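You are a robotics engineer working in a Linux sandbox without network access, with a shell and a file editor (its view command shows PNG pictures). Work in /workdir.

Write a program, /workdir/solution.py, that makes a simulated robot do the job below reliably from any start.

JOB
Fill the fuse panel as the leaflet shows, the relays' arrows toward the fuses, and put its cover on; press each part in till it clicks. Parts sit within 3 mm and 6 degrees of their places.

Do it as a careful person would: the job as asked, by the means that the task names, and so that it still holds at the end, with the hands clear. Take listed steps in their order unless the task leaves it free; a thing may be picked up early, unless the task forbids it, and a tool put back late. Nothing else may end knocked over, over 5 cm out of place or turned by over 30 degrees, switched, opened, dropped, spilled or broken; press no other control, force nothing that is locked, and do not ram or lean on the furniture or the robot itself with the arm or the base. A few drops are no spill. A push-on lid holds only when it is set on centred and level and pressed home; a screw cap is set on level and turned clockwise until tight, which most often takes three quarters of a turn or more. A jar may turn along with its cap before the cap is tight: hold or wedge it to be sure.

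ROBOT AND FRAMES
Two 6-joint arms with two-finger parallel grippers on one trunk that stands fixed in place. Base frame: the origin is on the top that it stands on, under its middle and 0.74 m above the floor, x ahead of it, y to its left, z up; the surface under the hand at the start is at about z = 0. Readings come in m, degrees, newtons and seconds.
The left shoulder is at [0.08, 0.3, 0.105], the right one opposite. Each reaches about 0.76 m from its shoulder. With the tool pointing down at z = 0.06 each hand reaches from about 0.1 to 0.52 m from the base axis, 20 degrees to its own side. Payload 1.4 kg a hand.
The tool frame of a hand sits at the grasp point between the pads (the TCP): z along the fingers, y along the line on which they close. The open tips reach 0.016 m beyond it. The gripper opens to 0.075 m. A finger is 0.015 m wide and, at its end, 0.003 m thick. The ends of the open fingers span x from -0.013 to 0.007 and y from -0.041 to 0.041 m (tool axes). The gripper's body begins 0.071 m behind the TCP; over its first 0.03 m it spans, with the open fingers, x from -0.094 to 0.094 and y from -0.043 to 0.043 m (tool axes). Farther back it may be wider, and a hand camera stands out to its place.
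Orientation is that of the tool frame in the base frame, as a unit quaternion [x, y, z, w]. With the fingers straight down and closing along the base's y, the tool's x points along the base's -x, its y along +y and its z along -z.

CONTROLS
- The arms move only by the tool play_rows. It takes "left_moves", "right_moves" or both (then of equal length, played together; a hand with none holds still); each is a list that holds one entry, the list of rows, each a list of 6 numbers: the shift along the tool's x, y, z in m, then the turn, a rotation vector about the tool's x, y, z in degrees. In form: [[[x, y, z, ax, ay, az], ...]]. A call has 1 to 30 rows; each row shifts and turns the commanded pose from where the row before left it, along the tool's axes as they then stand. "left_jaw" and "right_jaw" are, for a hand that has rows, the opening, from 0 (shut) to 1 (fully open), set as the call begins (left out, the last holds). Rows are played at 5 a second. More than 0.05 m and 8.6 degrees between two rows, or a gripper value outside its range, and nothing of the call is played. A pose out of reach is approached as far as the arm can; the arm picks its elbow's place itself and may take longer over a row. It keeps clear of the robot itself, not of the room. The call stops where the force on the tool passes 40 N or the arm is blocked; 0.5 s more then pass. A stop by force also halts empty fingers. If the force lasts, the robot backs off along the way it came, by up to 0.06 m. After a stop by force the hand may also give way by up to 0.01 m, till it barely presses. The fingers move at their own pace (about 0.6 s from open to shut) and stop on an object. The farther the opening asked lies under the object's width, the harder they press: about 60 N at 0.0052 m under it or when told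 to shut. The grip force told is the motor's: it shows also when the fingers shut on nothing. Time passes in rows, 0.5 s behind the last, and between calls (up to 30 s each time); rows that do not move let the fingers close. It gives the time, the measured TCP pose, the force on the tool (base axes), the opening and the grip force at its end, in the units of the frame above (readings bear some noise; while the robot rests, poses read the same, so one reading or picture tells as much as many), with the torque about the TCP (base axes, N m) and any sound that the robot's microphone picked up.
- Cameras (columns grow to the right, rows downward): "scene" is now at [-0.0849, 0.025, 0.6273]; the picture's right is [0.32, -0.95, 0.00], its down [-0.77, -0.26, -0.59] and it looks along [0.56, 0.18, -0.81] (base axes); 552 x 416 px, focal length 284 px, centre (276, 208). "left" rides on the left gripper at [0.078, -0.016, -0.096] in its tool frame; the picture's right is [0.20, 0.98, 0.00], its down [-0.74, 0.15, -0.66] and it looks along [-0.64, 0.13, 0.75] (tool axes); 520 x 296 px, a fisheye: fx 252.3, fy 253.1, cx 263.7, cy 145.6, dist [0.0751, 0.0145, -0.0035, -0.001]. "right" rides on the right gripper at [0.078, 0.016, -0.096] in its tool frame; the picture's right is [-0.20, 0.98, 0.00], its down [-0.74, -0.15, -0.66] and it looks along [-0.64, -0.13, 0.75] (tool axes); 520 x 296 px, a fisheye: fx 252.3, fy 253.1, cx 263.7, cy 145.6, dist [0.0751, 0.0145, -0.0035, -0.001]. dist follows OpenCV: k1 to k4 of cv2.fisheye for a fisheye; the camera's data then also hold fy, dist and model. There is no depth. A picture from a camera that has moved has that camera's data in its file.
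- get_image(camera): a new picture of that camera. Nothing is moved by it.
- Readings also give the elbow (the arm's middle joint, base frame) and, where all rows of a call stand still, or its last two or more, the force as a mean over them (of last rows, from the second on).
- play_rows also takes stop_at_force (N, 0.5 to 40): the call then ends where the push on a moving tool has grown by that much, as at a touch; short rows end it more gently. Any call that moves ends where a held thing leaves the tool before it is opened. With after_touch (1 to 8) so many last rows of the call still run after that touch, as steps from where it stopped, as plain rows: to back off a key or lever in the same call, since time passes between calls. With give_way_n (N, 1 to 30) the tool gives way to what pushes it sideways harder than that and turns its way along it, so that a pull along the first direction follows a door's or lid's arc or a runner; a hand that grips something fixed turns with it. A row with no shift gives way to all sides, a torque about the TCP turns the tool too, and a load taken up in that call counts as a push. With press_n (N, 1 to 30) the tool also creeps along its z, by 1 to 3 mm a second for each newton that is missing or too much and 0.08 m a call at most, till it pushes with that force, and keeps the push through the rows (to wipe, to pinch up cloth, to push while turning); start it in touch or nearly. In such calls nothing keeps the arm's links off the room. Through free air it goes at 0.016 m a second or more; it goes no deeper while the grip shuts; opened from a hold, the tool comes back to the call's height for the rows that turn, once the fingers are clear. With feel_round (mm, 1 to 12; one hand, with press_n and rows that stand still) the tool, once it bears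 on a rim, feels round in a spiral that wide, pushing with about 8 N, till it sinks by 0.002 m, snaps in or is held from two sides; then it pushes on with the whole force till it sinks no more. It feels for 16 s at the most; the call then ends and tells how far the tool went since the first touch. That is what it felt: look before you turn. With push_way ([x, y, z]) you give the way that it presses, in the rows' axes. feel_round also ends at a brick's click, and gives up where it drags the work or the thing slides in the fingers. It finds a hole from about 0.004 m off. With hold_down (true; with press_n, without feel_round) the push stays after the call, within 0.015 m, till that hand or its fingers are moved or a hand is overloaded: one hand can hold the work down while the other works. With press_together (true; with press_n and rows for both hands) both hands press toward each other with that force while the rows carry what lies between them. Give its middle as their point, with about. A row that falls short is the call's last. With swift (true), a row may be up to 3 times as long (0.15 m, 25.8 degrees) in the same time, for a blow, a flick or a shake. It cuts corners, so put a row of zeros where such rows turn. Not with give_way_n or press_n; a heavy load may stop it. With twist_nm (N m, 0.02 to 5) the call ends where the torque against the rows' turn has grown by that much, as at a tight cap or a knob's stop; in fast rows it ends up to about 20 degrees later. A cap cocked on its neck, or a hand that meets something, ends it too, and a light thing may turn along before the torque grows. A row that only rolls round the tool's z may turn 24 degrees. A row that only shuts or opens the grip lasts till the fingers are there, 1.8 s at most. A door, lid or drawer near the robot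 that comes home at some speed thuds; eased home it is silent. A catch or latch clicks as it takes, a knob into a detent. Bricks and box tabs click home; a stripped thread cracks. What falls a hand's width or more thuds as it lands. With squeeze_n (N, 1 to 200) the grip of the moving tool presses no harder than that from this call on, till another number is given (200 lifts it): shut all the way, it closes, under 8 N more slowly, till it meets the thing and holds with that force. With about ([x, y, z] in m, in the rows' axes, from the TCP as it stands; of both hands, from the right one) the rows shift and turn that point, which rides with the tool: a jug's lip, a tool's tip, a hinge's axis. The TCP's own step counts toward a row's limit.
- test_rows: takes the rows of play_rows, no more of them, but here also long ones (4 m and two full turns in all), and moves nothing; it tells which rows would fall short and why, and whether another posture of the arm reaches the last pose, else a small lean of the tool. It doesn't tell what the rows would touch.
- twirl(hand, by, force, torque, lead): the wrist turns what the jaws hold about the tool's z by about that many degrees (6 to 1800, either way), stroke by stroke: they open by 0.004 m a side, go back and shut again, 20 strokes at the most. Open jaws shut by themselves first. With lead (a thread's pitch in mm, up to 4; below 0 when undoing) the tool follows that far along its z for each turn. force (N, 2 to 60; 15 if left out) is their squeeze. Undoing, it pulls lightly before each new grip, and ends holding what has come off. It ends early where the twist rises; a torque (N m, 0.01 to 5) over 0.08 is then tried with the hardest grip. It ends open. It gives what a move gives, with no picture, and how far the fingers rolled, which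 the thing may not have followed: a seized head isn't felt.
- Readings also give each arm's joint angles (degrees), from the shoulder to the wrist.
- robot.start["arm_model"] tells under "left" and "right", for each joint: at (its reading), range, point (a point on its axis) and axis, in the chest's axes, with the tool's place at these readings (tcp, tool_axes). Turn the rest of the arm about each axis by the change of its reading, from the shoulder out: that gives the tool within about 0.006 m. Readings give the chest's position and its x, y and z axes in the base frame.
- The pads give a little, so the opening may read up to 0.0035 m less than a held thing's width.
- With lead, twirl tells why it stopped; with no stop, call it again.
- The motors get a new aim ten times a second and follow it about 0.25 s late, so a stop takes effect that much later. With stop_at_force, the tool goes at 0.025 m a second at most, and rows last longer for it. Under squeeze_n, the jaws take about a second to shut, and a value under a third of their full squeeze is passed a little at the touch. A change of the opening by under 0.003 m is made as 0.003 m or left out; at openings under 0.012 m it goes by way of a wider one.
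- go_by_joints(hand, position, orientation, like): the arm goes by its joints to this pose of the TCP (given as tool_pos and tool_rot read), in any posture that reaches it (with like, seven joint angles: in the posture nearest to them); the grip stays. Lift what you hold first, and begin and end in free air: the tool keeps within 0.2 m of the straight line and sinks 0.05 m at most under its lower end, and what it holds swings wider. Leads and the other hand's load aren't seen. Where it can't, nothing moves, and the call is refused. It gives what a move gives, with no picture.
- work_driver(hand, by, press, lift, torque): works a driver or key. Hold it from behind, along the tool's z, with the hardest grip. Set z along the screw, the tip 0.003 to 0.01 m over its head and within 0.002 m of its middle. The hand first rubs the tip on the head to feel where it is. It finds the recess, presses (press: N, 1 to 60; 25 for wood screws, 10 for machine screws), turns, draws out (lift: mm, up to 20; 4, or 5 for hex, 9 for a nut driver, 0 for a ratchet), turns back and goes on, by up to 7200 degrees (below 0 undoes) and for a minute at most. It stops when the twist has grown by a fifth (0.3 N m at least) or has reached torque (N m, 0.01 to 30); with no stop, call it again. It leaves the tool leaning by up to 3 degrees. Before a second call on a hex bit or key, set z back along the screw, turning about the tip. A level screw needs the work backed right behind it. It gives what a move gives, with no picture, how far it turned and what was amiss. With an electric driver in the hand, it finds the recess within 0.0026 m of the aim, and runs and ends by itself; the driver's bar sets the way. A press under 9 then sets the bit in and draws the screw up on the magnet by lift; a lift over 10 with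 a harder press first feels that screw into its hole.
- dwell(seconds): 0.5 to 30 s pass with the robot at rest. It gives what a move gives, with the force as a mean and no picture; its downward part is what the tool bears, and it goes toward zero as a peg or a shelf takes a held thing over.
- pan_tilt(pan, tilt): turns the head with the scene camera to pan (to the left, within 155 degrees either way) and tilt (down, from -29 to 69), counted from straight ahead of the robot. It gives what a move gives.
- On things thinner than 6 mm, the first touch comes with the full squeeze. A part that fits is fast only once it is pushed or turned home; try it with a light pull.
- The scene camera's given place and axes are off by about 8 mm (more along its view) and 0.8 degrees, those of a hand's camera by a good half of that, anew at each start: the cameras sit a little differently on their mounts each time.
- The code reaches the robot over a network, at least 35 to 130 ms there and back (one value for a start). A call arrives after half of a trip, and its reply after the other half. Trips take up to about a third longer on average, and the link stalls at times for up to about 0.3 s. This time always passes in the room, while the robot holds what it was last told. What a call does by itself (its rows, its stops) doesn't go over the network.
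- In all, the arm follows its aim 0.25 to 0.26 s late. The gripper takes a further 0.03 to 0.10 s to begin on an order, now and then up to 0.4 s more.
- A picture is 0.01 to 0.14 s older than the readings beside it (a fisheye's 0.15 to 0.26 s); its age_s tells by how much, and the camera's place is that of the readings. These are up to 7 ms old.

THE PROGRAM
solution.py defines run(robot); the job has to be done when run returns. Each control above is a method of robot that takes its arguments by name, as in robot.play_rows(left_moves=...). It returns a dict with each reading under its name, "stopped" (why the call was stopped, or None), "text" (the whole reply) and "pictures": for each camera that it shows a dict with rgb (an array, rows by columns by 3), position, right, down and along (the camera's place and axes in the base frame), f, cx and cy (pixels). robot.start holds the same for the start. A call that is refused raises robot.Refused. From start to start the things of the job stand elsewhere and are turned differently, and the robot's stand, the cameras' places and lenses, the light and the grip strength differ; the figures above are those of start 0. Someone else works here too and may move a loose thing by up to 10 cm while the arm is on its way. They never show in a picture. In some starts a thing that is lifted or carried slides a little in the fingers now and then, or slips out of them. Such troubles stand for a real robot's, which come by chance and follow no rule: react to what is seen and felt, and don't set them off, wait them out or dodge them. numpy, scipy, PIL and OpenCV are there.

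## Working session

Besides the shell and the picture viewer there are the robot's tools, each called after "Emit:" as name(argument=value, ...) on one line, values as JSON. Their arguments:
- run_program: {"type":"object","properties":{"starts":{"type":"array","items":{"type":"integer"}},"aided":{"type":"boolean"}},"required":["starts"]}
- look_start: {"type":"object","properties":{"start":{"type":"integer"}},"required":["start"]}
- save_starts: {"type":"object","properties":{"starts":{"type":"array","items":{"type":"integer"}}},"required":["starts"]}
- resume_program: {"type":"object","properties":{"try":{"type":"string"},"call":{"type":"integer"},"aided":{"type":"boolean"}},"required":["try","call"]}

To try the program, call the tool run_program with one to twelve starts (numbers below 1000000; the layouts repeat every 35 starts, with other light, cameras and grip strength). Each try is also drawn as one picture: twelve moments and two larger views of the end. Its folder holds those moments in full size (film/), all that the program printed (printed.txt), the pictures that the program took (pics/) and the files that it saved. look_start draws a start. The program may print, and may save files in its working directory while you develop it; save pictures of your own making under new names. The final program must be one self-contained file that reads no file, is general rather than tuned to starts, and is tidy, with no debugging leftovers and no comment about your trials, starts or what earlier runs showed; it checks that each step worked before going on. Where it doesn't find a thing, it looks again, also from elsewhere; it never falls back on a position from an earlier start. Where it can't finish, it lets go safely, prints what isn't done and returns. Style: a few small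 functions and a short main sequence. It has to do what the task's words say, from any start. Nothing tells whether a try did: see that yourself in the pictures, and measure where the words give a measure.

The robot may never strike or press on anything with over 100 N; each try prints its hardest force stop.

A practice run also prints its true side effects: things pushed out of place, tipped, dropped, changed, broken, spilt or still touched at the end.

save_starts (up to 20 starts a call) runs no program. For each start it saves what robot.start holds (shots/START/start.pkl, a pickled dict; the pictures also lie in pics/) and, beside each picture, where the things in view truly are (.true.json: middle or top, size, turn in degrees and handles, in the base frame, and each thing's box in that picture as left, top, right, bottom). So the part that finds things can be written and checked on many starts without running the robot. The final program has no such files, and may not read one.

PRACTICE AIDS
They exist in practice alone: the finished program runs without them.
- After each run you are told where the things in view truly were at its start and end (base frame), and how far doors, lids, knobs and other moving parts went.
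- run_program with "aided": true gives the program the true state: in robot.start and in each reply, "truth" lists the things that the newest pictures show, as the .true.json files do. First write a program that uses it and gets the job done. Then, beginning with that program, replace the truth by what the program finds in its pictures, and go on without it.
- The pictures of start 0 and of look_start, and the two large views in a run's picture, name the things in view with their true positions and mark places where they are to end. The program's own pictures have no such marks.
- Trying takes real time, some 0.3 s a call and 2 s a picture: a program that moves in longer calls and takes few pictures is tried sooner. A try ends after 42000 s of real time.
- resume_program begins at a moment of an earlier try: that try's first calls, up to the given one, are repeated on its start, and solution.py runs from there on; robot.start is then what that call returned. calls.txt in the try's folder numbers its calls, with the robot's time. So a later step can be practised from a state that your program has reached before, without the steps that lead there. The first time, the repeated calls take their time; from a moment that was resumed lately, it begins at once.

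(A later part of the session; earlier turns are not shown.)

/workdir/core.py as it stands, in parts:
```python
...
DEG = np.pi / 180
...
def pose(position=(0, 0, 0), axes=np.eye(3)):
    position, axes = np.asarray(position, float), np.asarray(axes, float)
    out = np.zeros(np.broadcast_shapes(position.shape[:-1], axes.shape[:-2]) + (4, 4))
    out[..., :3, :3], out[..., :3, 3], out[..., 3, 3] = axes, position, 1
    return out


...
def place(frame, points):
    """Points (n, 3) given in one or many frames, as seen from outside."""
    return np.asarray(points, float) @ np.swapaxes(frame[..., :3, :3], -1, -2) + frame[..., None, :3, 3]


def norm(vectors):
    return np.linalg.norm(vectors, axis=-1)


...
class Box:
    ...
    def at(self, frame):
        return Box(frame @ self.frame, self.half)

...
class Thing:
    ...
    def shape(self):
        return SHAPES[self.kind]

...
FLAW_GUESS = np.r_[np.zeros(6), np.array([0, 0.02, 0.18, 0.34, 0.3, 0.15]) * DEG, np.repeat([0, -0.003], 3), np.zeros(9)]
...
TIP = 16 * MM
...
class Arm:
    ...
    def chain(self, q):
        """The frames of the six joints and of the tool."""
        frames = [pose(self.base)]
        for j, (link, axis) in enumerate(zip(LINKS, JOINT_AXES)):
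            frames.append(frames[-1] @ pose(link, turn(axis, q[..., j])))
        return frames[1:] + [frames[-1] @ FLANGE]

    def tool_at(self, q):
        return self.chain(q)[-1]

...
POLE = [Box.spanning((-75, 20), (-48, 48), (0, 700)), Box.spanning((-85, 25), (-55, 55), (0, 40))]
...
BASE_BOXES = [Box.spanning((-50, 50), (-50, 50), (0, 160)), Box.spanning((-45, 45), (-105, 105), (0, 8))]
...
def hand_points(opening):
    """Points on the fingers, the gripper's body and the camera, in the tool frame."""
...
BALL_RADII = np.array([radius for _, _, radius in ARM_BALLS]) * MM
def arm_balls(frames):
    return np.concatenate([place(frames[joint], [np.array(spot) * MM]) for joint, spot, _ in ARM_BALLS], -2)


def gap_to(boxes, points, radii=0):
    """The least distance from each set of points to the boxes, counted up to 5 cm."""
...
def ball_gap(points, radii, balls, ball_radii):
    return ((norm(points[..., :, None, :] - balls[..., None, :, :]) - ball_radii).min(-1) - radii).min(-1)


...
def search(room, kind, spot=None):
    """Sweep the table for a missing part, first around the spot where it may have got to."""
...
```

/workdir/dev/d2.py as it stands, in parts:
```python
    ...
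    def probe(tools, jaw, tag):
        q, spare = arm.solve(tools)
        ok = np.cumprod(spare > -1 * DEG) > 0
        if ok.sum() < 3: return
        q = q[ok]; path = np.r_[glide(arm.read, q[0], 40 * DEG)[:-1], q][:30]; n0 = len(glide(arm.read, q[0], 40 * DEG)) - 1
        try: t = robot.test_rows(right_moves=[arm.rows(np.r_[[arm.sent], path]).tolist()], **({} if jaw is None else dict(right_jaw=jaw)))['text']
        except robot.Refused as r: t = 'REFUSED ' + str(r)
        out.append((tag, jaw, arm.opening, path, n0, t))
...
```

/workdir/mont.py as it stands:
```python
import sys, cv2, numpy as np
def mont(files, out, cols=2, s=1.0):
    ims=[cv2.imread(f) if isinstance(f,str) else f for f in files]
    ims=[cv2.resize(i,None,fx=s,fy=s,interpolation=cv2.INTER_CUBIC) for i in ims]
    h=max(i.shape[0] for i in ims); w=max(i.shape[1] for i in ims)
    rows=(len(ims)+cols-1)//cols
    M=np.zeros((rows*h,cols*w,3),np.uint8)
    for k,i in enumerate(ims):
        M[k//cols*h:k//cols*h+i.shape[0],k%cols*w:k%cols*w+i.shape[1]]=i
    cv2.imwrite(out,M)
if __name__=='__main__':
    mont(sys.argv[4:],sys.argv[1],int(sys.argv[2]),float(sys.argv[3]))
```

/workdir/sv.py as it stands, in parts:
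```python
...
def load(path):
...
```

```bash
cd /workdir && cat src/85_cover.py src/90_main.py; cat dev/hooks.py dev/d1.py; cat L.sh sm.py sv.py
```

```text
# ---------------------------------------------------------------- the cover

LIP = 3 * MM


def seek_cover(room):
    """Look for the cover around the place where it was last known, and then all over the table."""
    spots = CELLS[::10, ::10][room.table[::10, ::10]] + 0.03 * Z
    furniture = room.furniture
    for centre, reach in ((room.loose[0].middle if room.loose else room.lost, 0.15), (room.panel[:3, 3], 0.6)):
        region, room.loose = Box(pose(centre * [1, 1, 0]), np.array([reach, reach, 0.06])), []
        near = spots[(region.distance(spots) < 0.03) & (gap_to(room.fixed(), spots[:, None]) > 0)]
        room.furniture = furniture + [region]
        sides = [(room.arms[int(centre[1] < 0)], near)] if reach < 0.2 else [(arm, near[near[:, 1] * arm.side > 0]) for arm in room.arms]
        try:
            views = [view for arm, some in sides for view in sweep(room, arm, some + 0.04 * Z)]
        finally:
            room.furniture = furniture
        cover = find_cover(room, [Evidence(view, room.fixed()) for view in views], region)
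        log('cover', len(views), cover and (cover.frame[:3, 3] * 1000, heading(cover.frame[:3, 1]) / DEG))  #DEV
        if cover:
            room.loose, room.lost = [cover], cover.middle
            return cover
    raise Trouble('the cover is not to be seen')


def handle_holds(room, arm):
    """Holds on the cover's handle. Those with which the arm can set it on the panel name the rim as their socket."""
    holds = []
    for axis, flip, lean in itertools.product((0, 1), (0, np.pi), range(-40, 41, 10)):
        frame, width = pose(18 * MM * Z) @ ACROSS[axis] @ spin(Y, lean * DEG) @ spin(Z, flip) @ pose(-TIP * Z), 2 * COVER.boxes[1].half[axis]
        hold = Hold(frame, width, min(width + 24 * MM, FULL_OPENING), (lean / 25) ** 2 + 1.5 * axis)
        if COVER.boxes[0].distance(place(frame, hand_points(hold.opening))).min() > 2 * MM:
            spare = way_in(room, arm, RIM, hold)[1]
            hold.socket = RIM if spare > 4 * DEG else None
            hold.cost += ramp(spare, 14 * DEG, 4 * DEG) if hold.socket else 5
            holds.append(hold)
    return holds


def plan_cover(room, cover):
    """Arms and holds for picking the cover, the best first."""
    plans = [plan for arm in room.arms for plan in rate_holds(room, cover, handle_holds(room, arm)) if plan[1] is arm]
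    return [plan[1:] for plan in sorted(plans, key=lambda plan: plan[0])]


def shift_cover(room, arm):
    """Set the held cover down on free table, where it can be taken with a hold that brings it onto the panel."""
    count, grip = 3000, inv(arm.load.frame)
    spots = room.random.uniform((0.1, -0.45, COVER.length + MM), (0.5, 0.45, COVER.length + MM), (count, 3))
    frames = pose(spots, turn(Z, room.random.uniform(-np.pi, np.pi, count))) @ HEAD_UP
    frames = frames[arm.solve(frames @ grip)[1] > 8 * DEG]
    frames = frames[gap_to(room.boxes(), place(frames, COVER.hull)) > 22 * MM]
    costs = np.min([hold.cost + 3 * ramp(one.solve(frames @ hold.frame)[1], 15 * DEG, 0) + 9 * (one.solve(frames @ hold.frame)[1] < 4 * DEG)
                    for one in room.arms for hold in handle_holds(room, one)], 0)
    for frame in frames[np.argsort(costs)[:8]]:
        if arrive(room, arm, frame @ grip, hover=pose(APPROACH * Z) @ frame @ grip):
            return set_down(room, arm, frame @ grip)
    raise Trouble('there is no free place to set the cover down')


def catch_lip(room, arm, seat, corner):
    """Dip a corner of the cover just outside the panel's lip, draw it against the lip and level the cover.
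    Gives the tool pose for the seat, and whether the cover has clicked already."""
    grip, foot = inv(arm.load.frame), pose(COVER.length * Z)
    # At each stage: the shift toward the corner and downward (mm), the dip (degrees), the pull and the push (N).
    stages = [[3, -12, 1.2, 0, 0], [3, -4, 1.2, 0, 0], [3, -2, 1.2, 0, 1], [-2, -2, 1.2, 5, 2], [-2, 0, 0, 5, 3], [0, 0, 0, 0, 6]]
    shift, depth, dip, pull, push = (np.interp(np.arange(24), (0, 3, 5, 13, 18, 22), column) for column in np.transpose(stages))
    steps = np.c_[(np.outer(shift, corner) + np.outer(depth, Z)) * MM, np.outer(dip, np.cross(unit(corner), Z)) * DEG]
    tools, offset = seat @ foot @ twist(steps) @ inv(foot) @ grip, np.eye(4)
    for height in (12 * MM, 0):
        arm.settle(offset @ pose(height * Z) @ tools[0])
        offset = seen_offset(room, arm, room.look(arm))
    forces = (np.outer(push, Z) - np.outer(pull, corner)) @ seat[:3, :3].T
    return offset @ seat @ grip, arm.lean(offset @ tools, (arm.load.frame @ foot)[:3, 3], forces)


def close(room, arm):
    """Set the held cover over the panel's lip and press it till it clicks; tell whether it did."""
    hold = Hold(inv(arm.load.frame), arm.opening, arm.opening)
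    seat, spare = way_in(room, arm, RIM, hold)
    if spare < 0 or not arrive(room, arm, seat @ hold.frame, hover=pose(55 * MM * Z) @ seat @ hold.frame):
        return False
    for corner in np.array([[1, 1, 0], [-1, -1, 0], [1, -1, 0], [-1, 1, 0]] * 2):
        check_load(arm)
        home, clicked = catch_lip(room, arm, seat, corner)
        log('caught', corner, clicked, untwist(inv(seen_offset(room, arm, room.look(arm)) @ seat) @ arm.tool @ arm.load.frame) / np.repeat([MM, DEG], 3))  #DEV
        if press(arm, home, place(arm.load.frame, [COVER.length * Z])[0], (12,) if clicked else (12, 18, 23, 28)) or clicked:
            offset = seen_offset(room, arm, room.look(arm)); log('home', untwist(inv(offset @ seat) @ arm.tool @ arm.load.frame) / np.repeat([MM, DEG], 3)); shot('home', Evidence(room.look(arm)), Thing('cover', offset @ seat))  #DEV
            room.seated[RIM] = Thing('cover', seat)
            release(arm, 14 * MM)
            arm.back_off(APPROACH * unit(Z - arm.tool[:3, 2]))
            return True
        # The cover rests level on the lip, which tells how it sits in the fingers.
        view = room.look(arm)
        resting = Thing('cover', seen_offset(room, arm, view) @ pose(LIP * Z) @ seat)
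        frame = refine([Evidence(view)], resting, resting.frame, (2.5, 2.5, 0, 0, 0, 0.8))[0]
        log('resting', untwist(inv(resting.frame) @ frame) / np.repeat([MM, DEG], 3), untwist(inv(arm.load.frame) @ inv(arm.tool) @ frame) / np.repeat([MM, DEG], 3)); shot('rest', Evidence(view), Thing('cover', frame))  #DEV
        arm.load.frame = inv(arm.tool) @ frame
        arm.back_off(0.02 * Z)
    arm.back_off(APPROACH * Z)
    return False


def cover_up(room, row):
    """One try at putting the cover on. It may end with the cover set down where it is easier to take."""
    cover = seek_cover(room)
    arm = pick(room, cover, plan_cover(room, cover))
    sight_load(room, arm)
    keep(room, 'c')  #DEV
    if not close(room, arm):
        shift_cover(room, arm)


# ---------------------------------------------------------------- the job

def find_panel(room):
    """Find the panel roughly with the head's camera."""
    for arm in room.arms:
        room.park(arm)
    for pan, tilt in ((0, 48), (15, 45), (-15, 45), (0, 58), (0, 38)):
        room.robot.pan_tilt(pan=pan, tilt=tilt)
        room.robot.dwell(seconds=0.5)
        view = View(room.robot.get_image(camera='scene')['pictures']['scene'])
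        score, frame, _ = match_labels(view, pose([0.33, 0, PANEL_TOP]), (160, 320))
        log('panel', score, frame[:3, 3] * 1000)  #DEV
        if score > 5:
            return frame
    raise Trouble('the panel is not to be seen')


def survey(room):
    """Learn the arms' flaws at the panel, then map the table with the hands' cameras."""
    room.panel = find_panel(room)
    room.lost = room.panel[:3, 3]
    # Until they are seen, the leaflet and the cover get a wide berth.
    room.furniture = [Box.spanning((200, 400), (-100, 350), (-42, 260)).at(room.panel),
                      Box.spanning((120, 450), (-450, -100), (-42, 40)).at(room.panel)]
    for arm in room.arms:
        learn_arm(room, arm)
    spots = place(room.panel, grid(np.arange(-0.32, 0.32, 0.025), np.arange(-0.55, 0.56, 0.025), [-0.03]))
    spots = spots[gap_to(POLE + [PANEL_BOXES[0].at(room.panel), room.furniture[0]], spots[:, None]) > 0]
    views = [view for arm in room.arms[::-1] for view in sweep(room, arm, spots[spots[:, 1] * arm.side > -0.01])]
    room.furniture = []
    evidence = [Evidence(view, room.fixed()) for view in views]
    room.furniture = find_furniture(room, evidence)
    cover = find_cover(room, evidence, Box.spanning((-100, 300), (-500, -100), (-40, -40)).at(room.panel))
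    room.loose = [cover] if cover else []
    room.table = find_table(room, evidence)
    evidence.clear()
    find_parts(room, [Evidence(view, room.fixed()) for view in views])
    log('found', *[thing.kind for thing in room.loose])  #DEV


def persist(room, step, row, tries=20):
    """Repeat a step, clearing up after each mishap, until all places of a row are filled."""
    mishap, left = False, tries
    while not all(socket in room.seated for socket in row):
        if not left:
            raise Trouble('a part would not go into its place')
        count = len(room.seated)
        try:
            if mishap:
                recover(room)
            mishap = False
            step(room, row)
        except Trouble as trouble:
            log('TROUBLE', trouble, room.robot.t)  #DEV
            room.setbacks.append(room.lost)
            mishap = True
        left = tries if len(room.seated) > count else left - 1
        if len(room.seated) > count: progress(room)  #DEV


def report(room, trouble):
    missing = [f'{socket.kind} in row {i + 1}' for i, row in enumerate(ROWS) for socket in row if socket not in room.seated]
    print(f'Not finished, as {trouble}. Not in place:', ', '.join(missing + ['the cover']))


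def stand_clear(room):
    """Lay down whatever is still held, and take the hands out of the way."""
    for _ in range(3):
        with contextlib.suppress(Trouble):
            recover(room)
            for arm in room.arms:
                room.park(arm)
            return


def run(robot):
    room = Room(robot)
    try:
        survey(room)
        for row in ROWS:
            persist(room, fill, row)
        persist(room, cover_up, [RIM])
    except Trouble as trouble:
        report(room, trouble)
    stand_clear(room)
# ======== development hooks
import pickle as _pk, time as _time, os as _os
np.set_printoptions(precision=2, suppress=True, linewidth=170)
_LOG = []
_N = [0]
def _f(x): return ' '.join(map(str, map(_f, x))) if isinstance(x, tuple) else '[' + ' '.join('%.1f' % v for v in x) + ']' if isinstance(x, np.ndarray) and x.dtype.kind == 'f' and x.ndim == 1 else round(float(x), 2) if isinstance(x, (float, np.floating)) else x
def log(*a):
    with open('log.txt', 'a') as f: print(f'[{_N[0]}]', *[_f(x) for x in a], file=f)
class Spy:
    def __init__(s, r): s._r = r; s.start = r.start; s.Refused = r.Refused; s.truth = r.start.get('truth'); s.t = r.start['time']; s.last = None
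    def __getattr__(s, n):
        f = getattr(s._r, n)
        def g(**k):
            d = f(**k); _N[0] += 1
            if d.get('truth'): s.truth = d['truth']
            s.t = d.get('time', s.t); s.last = {k: d[k] for k in ('time', 'left_tool_pos', 'right_tool_pos')} if 'left_tool_pos' in d else s.last
            odd = [l for l in d.get('text', '').split('\n') if l.strip() and not l.startswith(('stopped', 'time:', 'left_', 'right_', 'chest', 'head pan')) and 'joints allow' not in l and not l.startswith('stops so far')]
            if n == 'test_rows' and odd and 'every row' not in d['text']: log('refused') if _LOG[-1:] != ['r'] else 0; _LOG.append('r'); return d
            if n == 'play_rows': _LOG.append('p')
            if n != 'get_image' and 'every row' not in d.get('text', '') and (odd or d.get('stopped')): log('TEXT', n, (d.get('stopped') or '').replace('; the commanded pose is now the measured one', '').replace('it sank and bears again, or is held from two sides', 'sank').replace('stopped in ', ''), *[__import__('re').sub(r'rows? (\d+, )+', '', o)[:150].replace('tool went since the first touch', 'went') for o in odd])
            return d
        return g
def snap(name, arm, view=None):
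    v = view or arm.look()
    _pk.dump(dict(view={**vars(v), 'rgb': v.rgb.astype(np.uint8)}, tool=arm.tool, eye=arm.eye, opening=arm.opening, q=arm.q, truth=arm.robot.truth, hand=arm.name), open(f'{name}.pkl', 'wb'))
    return v
def scene(name, robot):
    v = View(robot.get_image(camera='scene')['pictures']['scene'])
    _pk.dump(dict(view={**vars(v), 'rgb': v.rgb.astype(np.uint8)}, truth=robot.truth), open(f'{name}.pkl', 'wb'))
    return v
_send = Arm.send
def _logsend(a, aims, *r, **k):
    _send(a, aims, *r, **k)
    if np.abs(a.aim - a.read).max() > 3 * DEG: log('LEAN', a.name, len(aims), (a.aim - a.read) / DEG, a.read / DEG)
Arm.send = _logsend
def pack(v): return {**vars(v), 'rgb': v.rgb.astype(np.uint8), 'screens': [(b.frame, b.half) for b in getattr(v, 'screens', [])]}
def unpack(d):
    v = View.__new__(View); vars(v).update(d); v.screens = [Box(*b) for b in d.get('screens', [])]; return v
def shot(name, ev, thing):
    v = ev.view; c = v.pixels(thing.middle); half, s = (60, 3) if thing.kind != 'cover' else (180, 1); x0, y0 = c - half
    im = cv2.warpAffine(((v.rgb / 255) ** 0.75 * 255).astype(np.uint8)[..., ::-1].copy(), np.array([[s, 0, -x0 * s], [0, s, -y0 * s]], float), (2 * half * s,) * 2, flags=cv2.INTER_CUBIC)
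    for b in thing.boxes:
        for p in (v.pixels(place(b.frame, [p for p in grid(*[np.linspace(-1, 1, 7)] * 3) if (abs(p) == 1).sum() > 1] * b.half)) - [x0, y0]) * s: cv2.circle(im, tuple((p * 16).astype(int)), 10, (255, 0, 255), -1, cv2.LINE_AA, 4)
    cv2.putText(im, f'{_N[0]} {name}', (2, 14), 0, 0.5, (255, 255, 0)); cv2.imwrite(f's{_N[0]:04d}_{name}.jpg', im)
    _pk.dump(dict(view=pack(v), kind=thing.kind, frame=thing.frame), open(f's{_N[0]:04d}_{name}.pkl', 'wb'))
def restore(robot, path):
    d = _pk.load(open(path, 'rb')); room = Room(robot); room.panel = d['panel']; room.furniture = [Box(*b) for b in d['furniture']]
    room.table, room.loose, room.seated = d.get('table'), [Thing(*t) for t in d.get('loose', [])], {(SOCKETS + [RIM])[k]: Thing(*t) for k, t in d.get('seated', {}).items()}
    room.setbacks, room.lost, room.random = d.get('setbacks', []), d.get('lost'), d.get('random', room.random)
    for a, s in zip(room.arms, d['arms']):
        a.flaws, a.sightings, a.aim, a.anchored, a.tables, a.home, a.home_spot = s['flaws'], s['sightings'], s['aim'], s.get('anchored', True), s['tables'], s['home'], s['home_spot']
        a.load = s.get('load') and Thing(*s['load']); a.note(robot.start); a.width = a.opening; a.sent = s.get('sent', a.aim)
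    return room
def keep(room, name):
    th = lambda t: t and (t.kind, t.frame); S = SOCKETS + [RIM]
    _pk.dump(dict(t=room.robot.t, panel=room.panel, table=room.table, furniture=[(b.frame, b.half) for b in room.furniture], loose=[th(t) for t in room.loose], seated={S.index(k): th(t) for k, t in room.seated.items()}, setbacks=room.setbacks, lost=room.lost, random=room.random,
        arms=[dict(flaws=a.flaws, sightings=a.sightings, aim=a.aim, sent=a.sent, read=a.read, anchored=a.anchored, tables=a.tables, home=a.home, home_spot=a.home_spot, load=th(a.load)) for a in room.arms]), open(f'{name}.state', 'wb')); log('kept', name, 't', room.robot.t)
    _os.makedirs('/workdir/states', exist_ok=True); __import__('shutil').copy(f'{name}.state', '/workdir/states/' + key(room.robot.last))
def key(d): return '%.1f_%.3f_%.3f' % (d['time'], d['left_tool_pos'][0], d['right_tool_pos'][0])
import json as _json
CFG = _json.load(open('/workdir/dev/cfg.json')); DATA = []
class Enough(Exception): pass
def progress(room):
    keep(room, f'k{len(room.seated)}'); log('=== seated', len(room.seated), 'cpu', int(_time.process_time())); CFG['n'] -= 1
    if CFG['n'] <= 0: raise Enough()
_lean = Arm.lean
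def _quiet(a, *r):
    a.pushing = 1
    try: return _lean(a, *r)
    finally: a.pushing = 0
Arm.lean = _quiet
def _logsend(a, aims, *r, **k):
    _send(a, aims, *r, **k); DATA.append((a.name, a.read, a.aim, a.reply[a.name + '_wrist_force'], a.reply[a.name + '_torque']))
    if np.abs(a.aim - a.read).max() > 2.5 * DEG and not getattr(a, 'pushing', 0): log('LEAN', a.name, len(aims), (a.aim - a.read) / DEG, a.read / DEG)
Arm.send = _logsend
def begin(robot):
    import glob
    start = robot.start
    if start['time'] == 0:
        room = Room(robot); survey(room); keep(room, 'k'); return room
    t0 = start['time']; c = [(abs(float(f.split('/')[-1].split('_')[0]) - t0) + 1000 * abs(float(f.split('_')[-2]) - start['left_tool_pos'][0]) + 1000 * abs(float(f.split('_')[-1]) - start['right_tool_pos'][0]), f) for f in glob.glob('/workdir/states/*')]
    assert min(c)[0] < 3, min(c)
    room = restore(robot, min(c)[1])
    if room.lost is None: room.lost = room.panel[:3, 3]
    return room
_insert = insert
def insert(room, arm, socket):
    keep(room, f'i{len(room.seated)}'); log('insert', arm.name, SOCKETS.index(socket), 'axis', closing_axis(inv(arm.load.frame)))
    if CFG.get('stop_at_insert'): raise Enough()
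    return _insert(room, arm, socket)
def run(robot):
    robot = Spy(robot); room = begin(robot)
    try:
        for arm in room.arms:
            if arm.load and arm.load.kind == 'cover': close(room, arm)
        for i in CFG.get('rows', (0, 1, 2)): persist(room, fill, ROWS[i], CFG.get('tries', 14))
        if CFG.get('cover'): log('=== cover'); persist(room, cover_up, [RIM], CFG.get('tries', 14))
    except Trouble as t: log('GAVE UP', t)
    except Enough: pass
    finally: _pk.dump(DATA, open('data.pk', 'wb'))
    stand_clear(room)
    log('END', len(room.seated), robot.t, 'cpu', int(_time.process_time()), 'MB', __import__('resource').getrusage(0).ru_maxrss // 1024)
L () 
{ 
    grep -v -e labels -e ' kept ' -e LEAN runs/041_start$1/log.txt | awk -F'[][]' -v a=$2 -v b=$3 '$2>=a && $2<=b' | cut -c1-${4:-150}
}
import sys,glob,re
for d in sorted(glob.glob(f'/workdir/runs/{sys.argv[1]}*'),key=lambda d:int(d.split('start')[1])):
    L=open(d+'/log.txt').read().splitlines(); c=lambda p:sum(bool(re.search(p,l)) for l in L)
    print('##',d.split('/')[-1],L[-1][:60],'| picks',c(' pre '),'laid',c(' laid '),'rubs',c(' rub '),'stuck',c(' stuck '),'noway',c('no way in'),'lean',c('LEAN'),'cover tries',c(' caught '))
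    out=[]
    for l in L:
        if re.search('TROUBLE|GAVE UP|TEXT(?!.*heard: snap$)',l): out.append(re.sub(r' \d+\.\d+$','',l.replace('TROUBLE ','').replace('TEXT play_rows ','').replace('the ',''))[:int(sys.argv[2]) if sys.argv[2:] else 70])
    if out: print('   ','; '.join(out[:14]),'...' if len(out)>14 else '')
    p=open(d+'/printed.txt').read().strip()
    if p: print('    PRINTED',p[-400:])
from core import *
import pickle,glob,time
from mont import mont
np.set_printoptions(precision=1,suppress=True,linewidth=170)
def unpack(d):
    v = View.__new__(View); vars(v).update(d); v.screens = [Box(*b) for b in d.get('screens', [])]; return v
def survey(s):
    d=pickle.load(open(sorted(glob.glob(f'runs/*_start{s}/survey.pk'))[-1],'rb')); d['views']=[unpack(v) for v in d['views']]; d['scenes']=[unpack(v) for v in d['scenes']]; return d
def bgr(v): return v.rgb[...,::-1].clip(0,255).astype(np.uint8).copy()
import sys; sys.path.insert(0,'dev')
def offline(s,run=None):
    f=sorted(glob.glob(f'runs/{run or "*"}_start{s}/cal.state'))[-1]; d=pickle.load(open(f,'rb'))
    st=pickle.load(open(f'shots/{s}/start.pkl','rb')); room=Room(type('R',(),dict(start=st,get_image=lambda camera:st))); room.panel=d['panel']
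    for a,x in zip(room.arms,d['arms']): a.flaws=x['flaws']; a.read=a.aim=x['read']
    return room
COL = {'twenty': 'yellow', 'thirty': 'green', 'forty': 'orange', 'fifty': 'red', 'sixty': 'blue', 'grey': 'grey', 'white': 'white'}
def load(path):
    d=pickle.load(open(path,'rb')); s=int(path.split('start')[1].split('/')[0])%35
    st=pickle.load(open(f'shots/{s}/start.pkl','rb')); room=Room(type('R',(),dict(start=st,get_image=lambda camera:st))); room.panel=d['panel']
    for a,x in zip(room.arms,d['arms']):
        a.flaws=x['flaws']; a.read=a.aim=np.array([75*a.side,-8,-5,-25,0,0])*DEG; a.sightings=x['sightings']; a.home,a.home_spot=x['home'],x['home_spot']
    room.furniture=[Box(*b) for b in d['furniture']]; room.table=d['table']; room.loose=[Thing(*t) for t in d['loose']]
    room.seated={(SOCKETS+[RIM])[k]:Thing(*t) for k,t in d['seated'].items()}
    return room
```

```bash
cd /workdir && cat dev/d2.py; python3 - <<'E'
from sv import *
import re
P=pickle.load(open('runs/042_start0/probe.pk','rb'))
print(len(P))
for p in P[:6]+P[-4:]:
    print(p[0],p[1],round(p[2],3),np.shape(p[3]),p[4],repr(p[5][:400]))
E
```

```text
def run(robot):
    import re
    room = Room(robot); arm = room.arms[1]; out = []
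    room.park(room.arms[0])
    def probe(tools, jaw, tag):
        q, spare = arm.solve(tools)
        ok = np.cumprod(spare > -1 * DEG) > 0
        if ok.sum() < 3: return
        q = q[ok]; path = np.r_[glide(arm.read, q[0], 40 * DEG)[:-1], q][:30]; n0 = len(glide(arm.read, q[0], 40 * DEG)) - 1
        try: t = robot.test_rows(right_moves=[arm.rows(np.r_[[arm.sent], path]).tolist()], **({} if jaw is None else dict(right_jaw=jaw)))['text']
        except robot.Refused as r: t = 'REFUSED ' + str(r)
        out.append((tag, jaw, arm.opening, path, n0, t))
    for opening in (0, 0.045):
        arm.anchor(); arm.grip(opening); arm.anchor()
        for az in (0, 45, 150):
            for tilt in (0, 15, 30):
                for yaw in range(-180, 180, 30):
                    r = np.arange(190, 60, -6) * MM
                    tools = pose(arm.base) @ spin(Z, az * DEG) @ pose(np.c_[r, 0 * r, 0 * r + 0.003]) @ spin(Y, tilt * DEG) @ spin(Z, yaw * DEG) @ HEAD_UP @ pose(-TIP * Z)
                    probe(tools, None, ('base', az, tilt, yaw))
                    if az == 0 and tilt == 0 and opening == 0: probe(tools, 0.6, ('base', az, tilt, yaw))
        for az in (0, -45, -90):
            for yaw in range(-180, 180, 30):
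                r = np.arange(170, 40, -6) * MM
                tools = pose([-0.03, 0, 0]) @ spin(Z, az * DEG) @ pose(np.c_[r, 0 * r, 0 * r + 0.003]) @ spin(Z, yaw * DEG) @ HEAD_UP @ pose(-TIP * Z)
                probe(tools, None, ('pole', az, 0, yaw))
    _pk.dump(out, open('probe.pk', 'wb'))
221
('base', 0, 0, -120) None 0.0 (22, 6) 3 "right hand would fall short: row 16, 17, 18, 19, 20, 21, 22 (row 16: the arm would meet the robot's body; short by 0.007 m and 0.0 degrees; no clear posture reaches the last pose from here; it does with the tool turned by [15.0, 26.0, 0.0] degrees about the base axes)"
('base', 0, 0, -120) 0.6 0.0 (22, 6) 3 "right hand would fall short: row 16, 17, 18, 19, 20, 21, 22 (row 16: the arm would meet the robot's body; short by 0.007 m and 0.0 degrees; no clear posture reaches the last pose from here; it does with the tool turned by [15.0, 26.0, 0.0] degrees about the base axes)"
('base', 0, 0, -90) None 0.0 (24, 6) 2 "right hand would fall short: row 17, 18, 19, 20, 21, 22, 23, 24 (row 17: the arm would meet the robot's body; short by 0.006 m and 0.0 degrees; no clear posture reaches the last pose from here)"
('base', 0, 0, -90) 0.6 0.0 (24, 6) 2 "right hand would fall short: row 17, 18, 19, 20, 21, 22, 23, 24 (row 17: the arm would meet the robot's body; short by 0.006 m and 0.0 degrees; no clear posture reaches the last pose from here)"
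('base', 0, 0, -60) None 0.0 (24, 6) 2 "right hand would fall short: row 18, 19, 20, 21, 22, 23, 24 (row 18: the arm would meet the robot's body; short by 0.004 m and 0.0 degrees; no clear posture reaches the last pose from here; it does with the tool turned by [8.0, 29.0, 0.0] degrees about the base axes)"
('base', 0, 0, -60) 0.6 0.0 (24, 6) 2 "right hand would fall short: row 18, 19, 20, 21, 22, 23, 24 (row 18: the arm would meet the robot's body; short by 0.004 m and 0.0 degrees; no clear posture reaches the last pose from here; it does with the tool turned by [8.0, 29.0, 0.0] degrees about the base axes)"
('pole', -90, 0, -30) None 0.044 (17, 6) 4 "right hand would fall short: row 3, 4, 5, 6, 7, 8, 9, 10, 11, 12, 13, 14, 15, 16, 17 (row 3: the arm would meet the robot's body; short by 0.014 m and 7.0 degrees; another posture of the arm reaches the last pose)"
('pole', -90, 0, 90) None 0.044 (25, 6) 3 "right hand would fall short: row 4, 5, 16, 17, 18, 19, 20, 21, 22, 23, 24, 25 (row 4: the arm would meet the robot's body; short by 0.011 m and 0.0 degrees; no clear posture reaches the last pose from here)"
('pole', -90, 0, 120) None 0.044 (25, 6) 3 "right hand would fall short: row 12, 13, 14, 15, 16, 17, 18, 19, 20, 21, 22, 23, 24, 25 (row 12: the arm would meet the robot's body; short by 0.008 m and 0.0 degrees; no clear posture reaches the last pose from here)"
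('pole', -90, 0, 150) None 0.044 (25, 6) 3 "right hand would fall short: row 4, 8, 9, 10, 11, 12, 13, 14, 15, 16, 17, 18, 19, 20, 21, 22, 23, 24, 25 (row 4: the arm would meet the robot's body; short by 0.05 m and 7.0 degrees; no clear posture reaches the last pose from here)"
```

```bash
cd /workdir && python3 - <<'E'
from sv import *
import re
P=pickle.load(open('runs/042_start0/probe.pk','rb'))
room=load('runs/041_start66/k.state'); arm=room.arms[1]; arm.flaws=FLAW_GUESS.copy()
T={}
for tag,jaw,op,path,n0,t in P:
    if jaw: continue
    m=re.search(r'fall short: row ([\d, ]+) \(row (\d+): ([^;]*); short by ([\d.]+)',t)
    tips=place(arm.tool_at(path),[TIP*Z])[:,0]
    c=arm.base if tag[0]=='base' else np.array([-0.03,0,0])
    r=norm((tips-c)[:,:2])*1000
    if not m: s='ok>%d'%r[-1]
    else:
        rows=[int(x) for x in m[1].split(',')]
        # last run
        k=len(rows)-1
        while k>0 and rows[k-1]==rows[k]-1: k-=1
        first=rows[k]-1
        if rows[-1]!=len(path): s='ok>%d*'%r[-1]
        elif first<=n0: s='all'
        else: s='%d'%(r[first]+ (float(m[4])*1000 if k==0 else 3))+('' if 'body' in m[3] else '?')
    T.setdefault((tag[0],tag[1],tag[2],round(op,2)),{})[tag[3]]=s
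print(' '*26,*['%7d'%y for y in range(-180,180,30)])
for k in sorted(T): print('%-26s'%str(k),*['%7s'%T[k].get(y,'-') for y in range(-180,180,30)])
E
```

```text
                              -180    -150    -120     -90     -60     -30       0      30      60      90     120     150
('base', 0, 0, 0.0)              -       -     125     111     103     105     164     156     101     104     130       -
('base', 0, 0, 0.04)             -       -     133     115     107     105     164     156     107     111     134       -
('base', 0, 15, 0.0)             -       -      97      87      78   ok>64     130     125      78      82      97       -
('base', 0, 15, 0.04)            -       -     110      94      85   ok>64     130     125      87      93     112       -
('base', 0, 30, 0.0)             -       -      71   ok>64   ok>63   ok>63      95      90   ok>63   ok>64      71       -
('base', 0, 30, 0.04)            -       -      86      72   ok>63   ok>63      95      90   ok>63      71      87       -
('base', 45, 0, 0.0)             -       -     123     112     102     105     164     156     100     113     138       -
('base', 45, 0, 0.04)            -       -     131     116     108     105     164     156     119     135     153       -
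('base', 45, 15, 0.0)            -       -      97      88      77   ok>63     129     124      79      99     114       -
('base', 45, 15, 0.04)           -       -     111      94      85      72     129     124     104     120     125       -
('base', 45, 30, 0.0)            -       -      73   ok>63   ok>63   ok>64      96      91      67      85      97       -
('base', 45, 30, 0.04)           -       -      92      80   ok>63   ok>64      96      92      93     105     101       -
('base', 150, 0, 0.0)            -       -     all     all     all     all     all     all     all     all     all       -
('base', 150, 0, 0.04)           -       -     all     all     all     all     all     all     all     all     all       -
('base', 150, 15, 0.0)           -       -     all     all     all     all     all     all     all     all     all       -
('base', 150, 15, 0.04)          -       -     all     all     all     all     all     all     all     all     all       -
('base', 150, 30, 0.0)           -       -     all     all     all     all     all     all     all     all     all       -
('base', 150, 30, 0.04)          -       -     all     all     all     all     all     all     all     all     all       -
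('pole', -90, 0, 0.0)          all     all     all     all     all     all       -       -       -     106     129     149
('pole', -90, 0, 0.04)         all     all     all     all     all     all       -       -       -     100     129     149
('pole', -45, 0, 0.0)          149     146     132       -       -       -       -      84      88      91     119     149
('pole', -45, 0, 0.04)         149     146     132       -       -       -       -      99     108     112     129     157
('pole', 0, 0, 0.0)            158       -       -       -       -      96     137     123      98     101     111     159
('pole', 0, 0, 0.04)           158       -       -       -       -     101     137     123     117     120     134     167
```

```bash
cd /workdir && python3 - <<'E'
from sv import *
import re
P=pickle.load(open('runs/042_start0/probe.pk','rb'))
room=load('runs/041_start66/k.state'); arm=room.arms[1]; arm.flaws=FLAW_GUESS.copy()
T={}
for tag,jaw,op,path,n0,t in P:
    if jaw: continue
    if tag==('base',150,0,-90) and op==0: print(t, path[n0]/DEG,n0)
    m=re.search(r'fall short: row ([\d, ]+) \(row (\d+): ([^;]*); short by ([\d.]+)',t)
    if not m: continue
    rows=[int(x) for x in m[1].split(',')]
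    k=len(rows)-1
    while k>0 and rows[k-1]==rows[k]-1: k-=1
    first=rows[k]-1
    if rows[-1]!=len(path) or first<=n0: continue
    sh=(float(m[4])*1000 if k==0 else 3)/6
    q=path[first]+(path[first-1]-path[first])*sh
    fr=arm.chain(q[None]); hand=place(fr[-1],hand_points(op)); balls=arm_balls(fr)
    if tag[0]=='base':
        g1=ball_gap(hand,0,balls[:,:7],BALL_RADII[:7])[0]; g2=gap_to([b.at(pose(arm.base)) for b in BASE_BOXES],hand)[0]
        s='%d/%d'%(g1*1000,g2*1000)
    else: s='%d/%d'%(gap_to(POLE,hand)[0]*1000,gap_to(POLE,balls,BALL_RADII)[0]*1000)
    T.setdefault((tag[0],tag[1],tag[2],round(op,2)),{})[tag[3]]=s
print(' '*26,*['%7d'%y for y in range(-180,180,30)])
for k in sorted(T): print('%-26s'%str(k),*['%7s'%T[k].get(y,'-') for y in range(-180,180,30)])
E
```

```text
right hand would fall short: row 3, 4, 5, 6, 7, 8, 9, 10, 11, 12, 13, 14, 15, 16, 17, 18, 19, 20, 21, 22, 23, 24, 25, 26 (row 3: the arm would meet the robot's body; short by 0.013 m and 1.0 degrees; no clear posture reaches the last pose from here) [137.  -12.   50.1 -38.1  -0.  -77. ] 4
                              -180    -150    -120     -90     -60     -30       0      30      60      90     120     150
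('base', 0, 0, 0.0)              -       -     1/3    6/18   -1/-2 -32/-27    3/17    -1/7   -3/-2    0/11     5/8       -
('base', 0, 0, 0.04)             -       -     7/6    8/19    1/-2 -32/-27    3/17    -1/7    1/-2    5/15     8/7       -
('base', 0, 15, 0.0)             -       -     0/1    5/18   -2/-2       -    3/13     2/6   -2/-2    0/12     0/1       -
('base', 0, 15, 0.04)            -       -     3/8    5/15     0/2       -    3/13     2/6     1/4    4/14     5/9       -
('base', 0, 30, 0.0)             -       -     1/2       -       -       -   -4/11     0/5       -       -     1/2       -
('base', 0, 30, 0.04)            -       -    1/10     2/0       -       -   -4/11     0/5       -     1/0    1/11       -
('base', 45, 0, 0.0)             -       -     0/7     6/4    -2/0 -32/-28    4/-1    -1/6   -3/-1     7/5   12/17       -
('base', 45, 0, 0.04)            -       -     6/6     9/1     1/3 -32/-28    4/-1    -1/6   11/10   27/18   25/25       -
('base', 45, 15, 0.0)            -       -     0/6     6/5    -2/0       -    2/-6     1/4    -1/1   16/12   13/18       -
('base', 45, 15, 0.04)           -       -     4/5    5/-1     0/0 -28/-31    2/-6     1/4    17/3   29/17   16/17       -
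('base', 45, 30, 0.0)            -       -     3/0       -       -       -   -3/-5     0/5   12/-3    27/7   24/16       -
('base', 45, 30, 0.04)           -       -     5/0    9/-7       -       -   -3/-5    0/-1    25/3   33/12   15/10       -
('pole', -90, 0, 0.0)            -       -       -       -       -       -       -       -       -   15/13    9/14   -1/17
('pole', -90, 0, 0.04)           -       -       -       -       -       -       -       -       -     6/8    6/14   -1/17
('pole', -45, 0, 0.0)        -8/-8    -9/1   15/12       -       -       -       -  -35/12    -8/9    -8/0     3/0   -10/1
('pole', -45, 0, 0.04)       -9/-9    -9/1    9/12       -       -       -       -  -30/25    5/26   -1/15     5/8    -4/8
('pole', 0, 0, 0.0)          14/19       -       -       -       -  -31/39   -8/50  -24/50    0/25     7/5  -10/-6    7/26
('pole', 0, 0, 0.04)         14/19       -       -       -       -  -26/44   -8/50  -24/50    5/37   23/23    9/17   14/33
```

```bash
cd /workdir && ls runs/041_start62/ | head -30; ls runs/041_start62/film; ls runs/041* -d; ls runs/*.png runs/*.jpg 2>/dev/null | tail -3
```

```text
calls.txt
data.pk
film
film.png
i0.state
i1.state
i2.state
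k.state
k1.state
k2.state
k3.state
log.txt
pics
printed.txt
s0241_pre.jpg
s0241_pre.pkl
s0259_pre.jpg
s0259_pre.pkl
s0271_part.jpg
s0271_part.pkl
s0276_part.jpg
s0276_part.pkl
s0279_part.jpg
s0279_part.pkl
s0291_part.jpg
s0291_part.pkl
s0324_pre.jpg
s0324_pre.pkl
s0336_part.jpg
s0336_part.pkl
00_0s.png
01_34s.png
02_90s.png
03_136s.png
04_231s.png
05_345s.png
06_558s.png
07_771s.png
08_953s.png
09_1130s.png
10_1420s.png
11_1588s.png
runs/041_start36
runs/041_start37
runs/041_start41
runs/041_start42
runs/041_start52
runs/041_start55
runs/041_start62
runs/041_start66
```

Emit:
look_start(start=62)

```text
time: 0.0
left_tool_pos: [0.3967, 0.2946, 0.1148]
left_tool_rot: [-0.002, 1.0, -0.005, -0.007]
left_wrist_force: [-1.2, 0.1, 0.1]
left_torque: [-0.01, -0.02, 0.02]
left_opening: 0.075
left_grasp_force: 0.1
left_joint angles: [0.5, 25.2, 0.0, 76.3, 79.4, 89.4, 0.7]
left_elbow: [0.192, 0.2988, 0.344]
right_tool_pos: [0.3973, -0.2944, 0.1219]
right_tool_rot: [0.002, 1.0, 0.005, -0.012]
right_wrist_force: [0.1, 0.4, 0.2]
right_torque: [0.01, -0.02, 0.02]
right_opening: 0.075
right_grasp_force: 0.0
right_joint angles: [0.5, 25.9, 0.0, 73.6, 81.8, 89.4, 0.7]
right_elbow: [0.1951, -0.299, 0.3422]
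chest position: [-0.0001, 0.0, 0.1052]
chest axes: [[1.0, 0.0, 0.0], [0.0, 1.0, 0.0], [0.0, 0.0, 1.0]]
head pan, tilt: [-0.9, 64.6]
pictures: runs/043_start62/pics/000_scene.png, runs/043_start62/pics/000_right.png, runs/043_start62/pics/000_left.png
```

View /workdir/runs/041_start62/film.png

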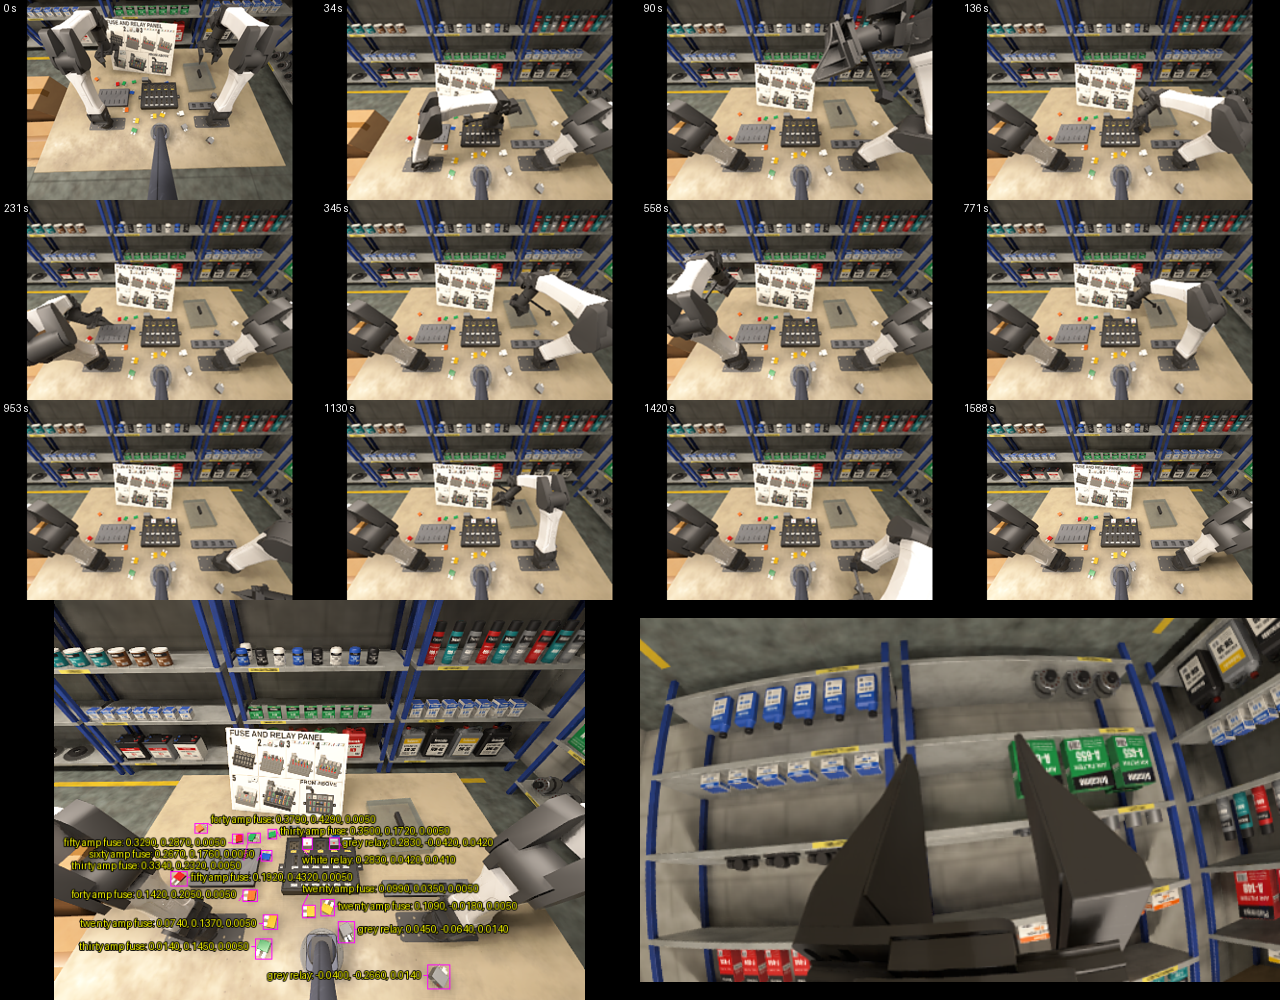

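```bash
cd /workdir && grep -n -B12 -A6 'pop' runs/041_start36/log.txt | cut -c1-170 | head -40; head -c 600 runs/041_start36/calls.txt
```

```text
395-[1612] load [0.7 -0.3 -0.7 -0.0 -0.2 0.3] 1.21
396-[1617] offered [-0.9 -7.1 1.8 0.1 1.8 0.8] 1.07 lean 0 [271.3 65.0 123.2]
397-[1630] kept i15 t 2654.8
398-[1630] insert right 13 axis 0
399-[1635] load [-0.3 -0.7 -0.6 -0.2 -0.1 0.0] 0.99
400-[1638] labels [ 5 11 12 13 14 15 16] rms 0.07 [-1.2 1.0 -0.1 -0.0 0.1 -0.4]
401-[1638] gauge [-8.3 1.4 -15.5] shift -3.74
402-[1641] labels [ 5  6 11 12 13 14 15 16] rms 0.08 [-1.0 0.4 -0.1 -0.1 0.2 -0.2]
403-[1644] labels [ 5 11 12 13 14 15 16] rms 0.08 [-0.8 0.8 -0.0 -0.1 0.2 -0.2]
404-[1644] rub 0.0 [-0.6 0.7 -8.6]
405-[1648] TEXT play_rows  heard: snap
406-[1648] pressed True 27 F 0.8 2686.8
407:[1649] TEXT play_rows  heard: pop
408-[1651] labels [ 5  6 11 12 13 14 15 16] rms 0.08 [-1.5 0.4 -0.2 -0.2 0.2 -0.2]
409-[1651] home [-6.5 -0.8 -33.7]
410-[1653] kept k16 t 2691.8
411-[1653] === seated 16 cpu 345
412-[1657] inspected yellow [477.1 -251.0 4.5] [-1.0 0.0 0.0] 1.1 2696.4
413-[1662] pre yellow right 1 tilt 0 open 45.2 q 1.17 cost 0.23
1 0.1 s get_image
2 0.1 s get_image
3 0.9 s go_by_joints
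4 1.0 s test_rows
5 4.3 s play_rows
6 5.1 s go_by_joints
7 5.2 s test_rows
8 8.6 s play_rows
9 9.9 s pan_tilt
10 10.9 s dwell
11 11.0 s get_image
12 14.0 s go_by_joints
13 14.1 s test_rows
14 20.6 s play_rows
15 20.7 s get_image
16 22.0 s go_by_joints
17 22.1 s test_rows
18 28.6 s play_rows
19 30.6 s play_rows
20 30.6 s get_image
21 32.1 s go_by_joints
22 32.1 s test_rows
23 38.8 s play_rows
24 40.6 s play_rows
25 40.6 s get_image
26 42.0 s go_by_joints
27 42.1 s test_rows
28 46.5 s play_rows
29 46.6 s get_image
30 47.5 s go_by_joints
31
```

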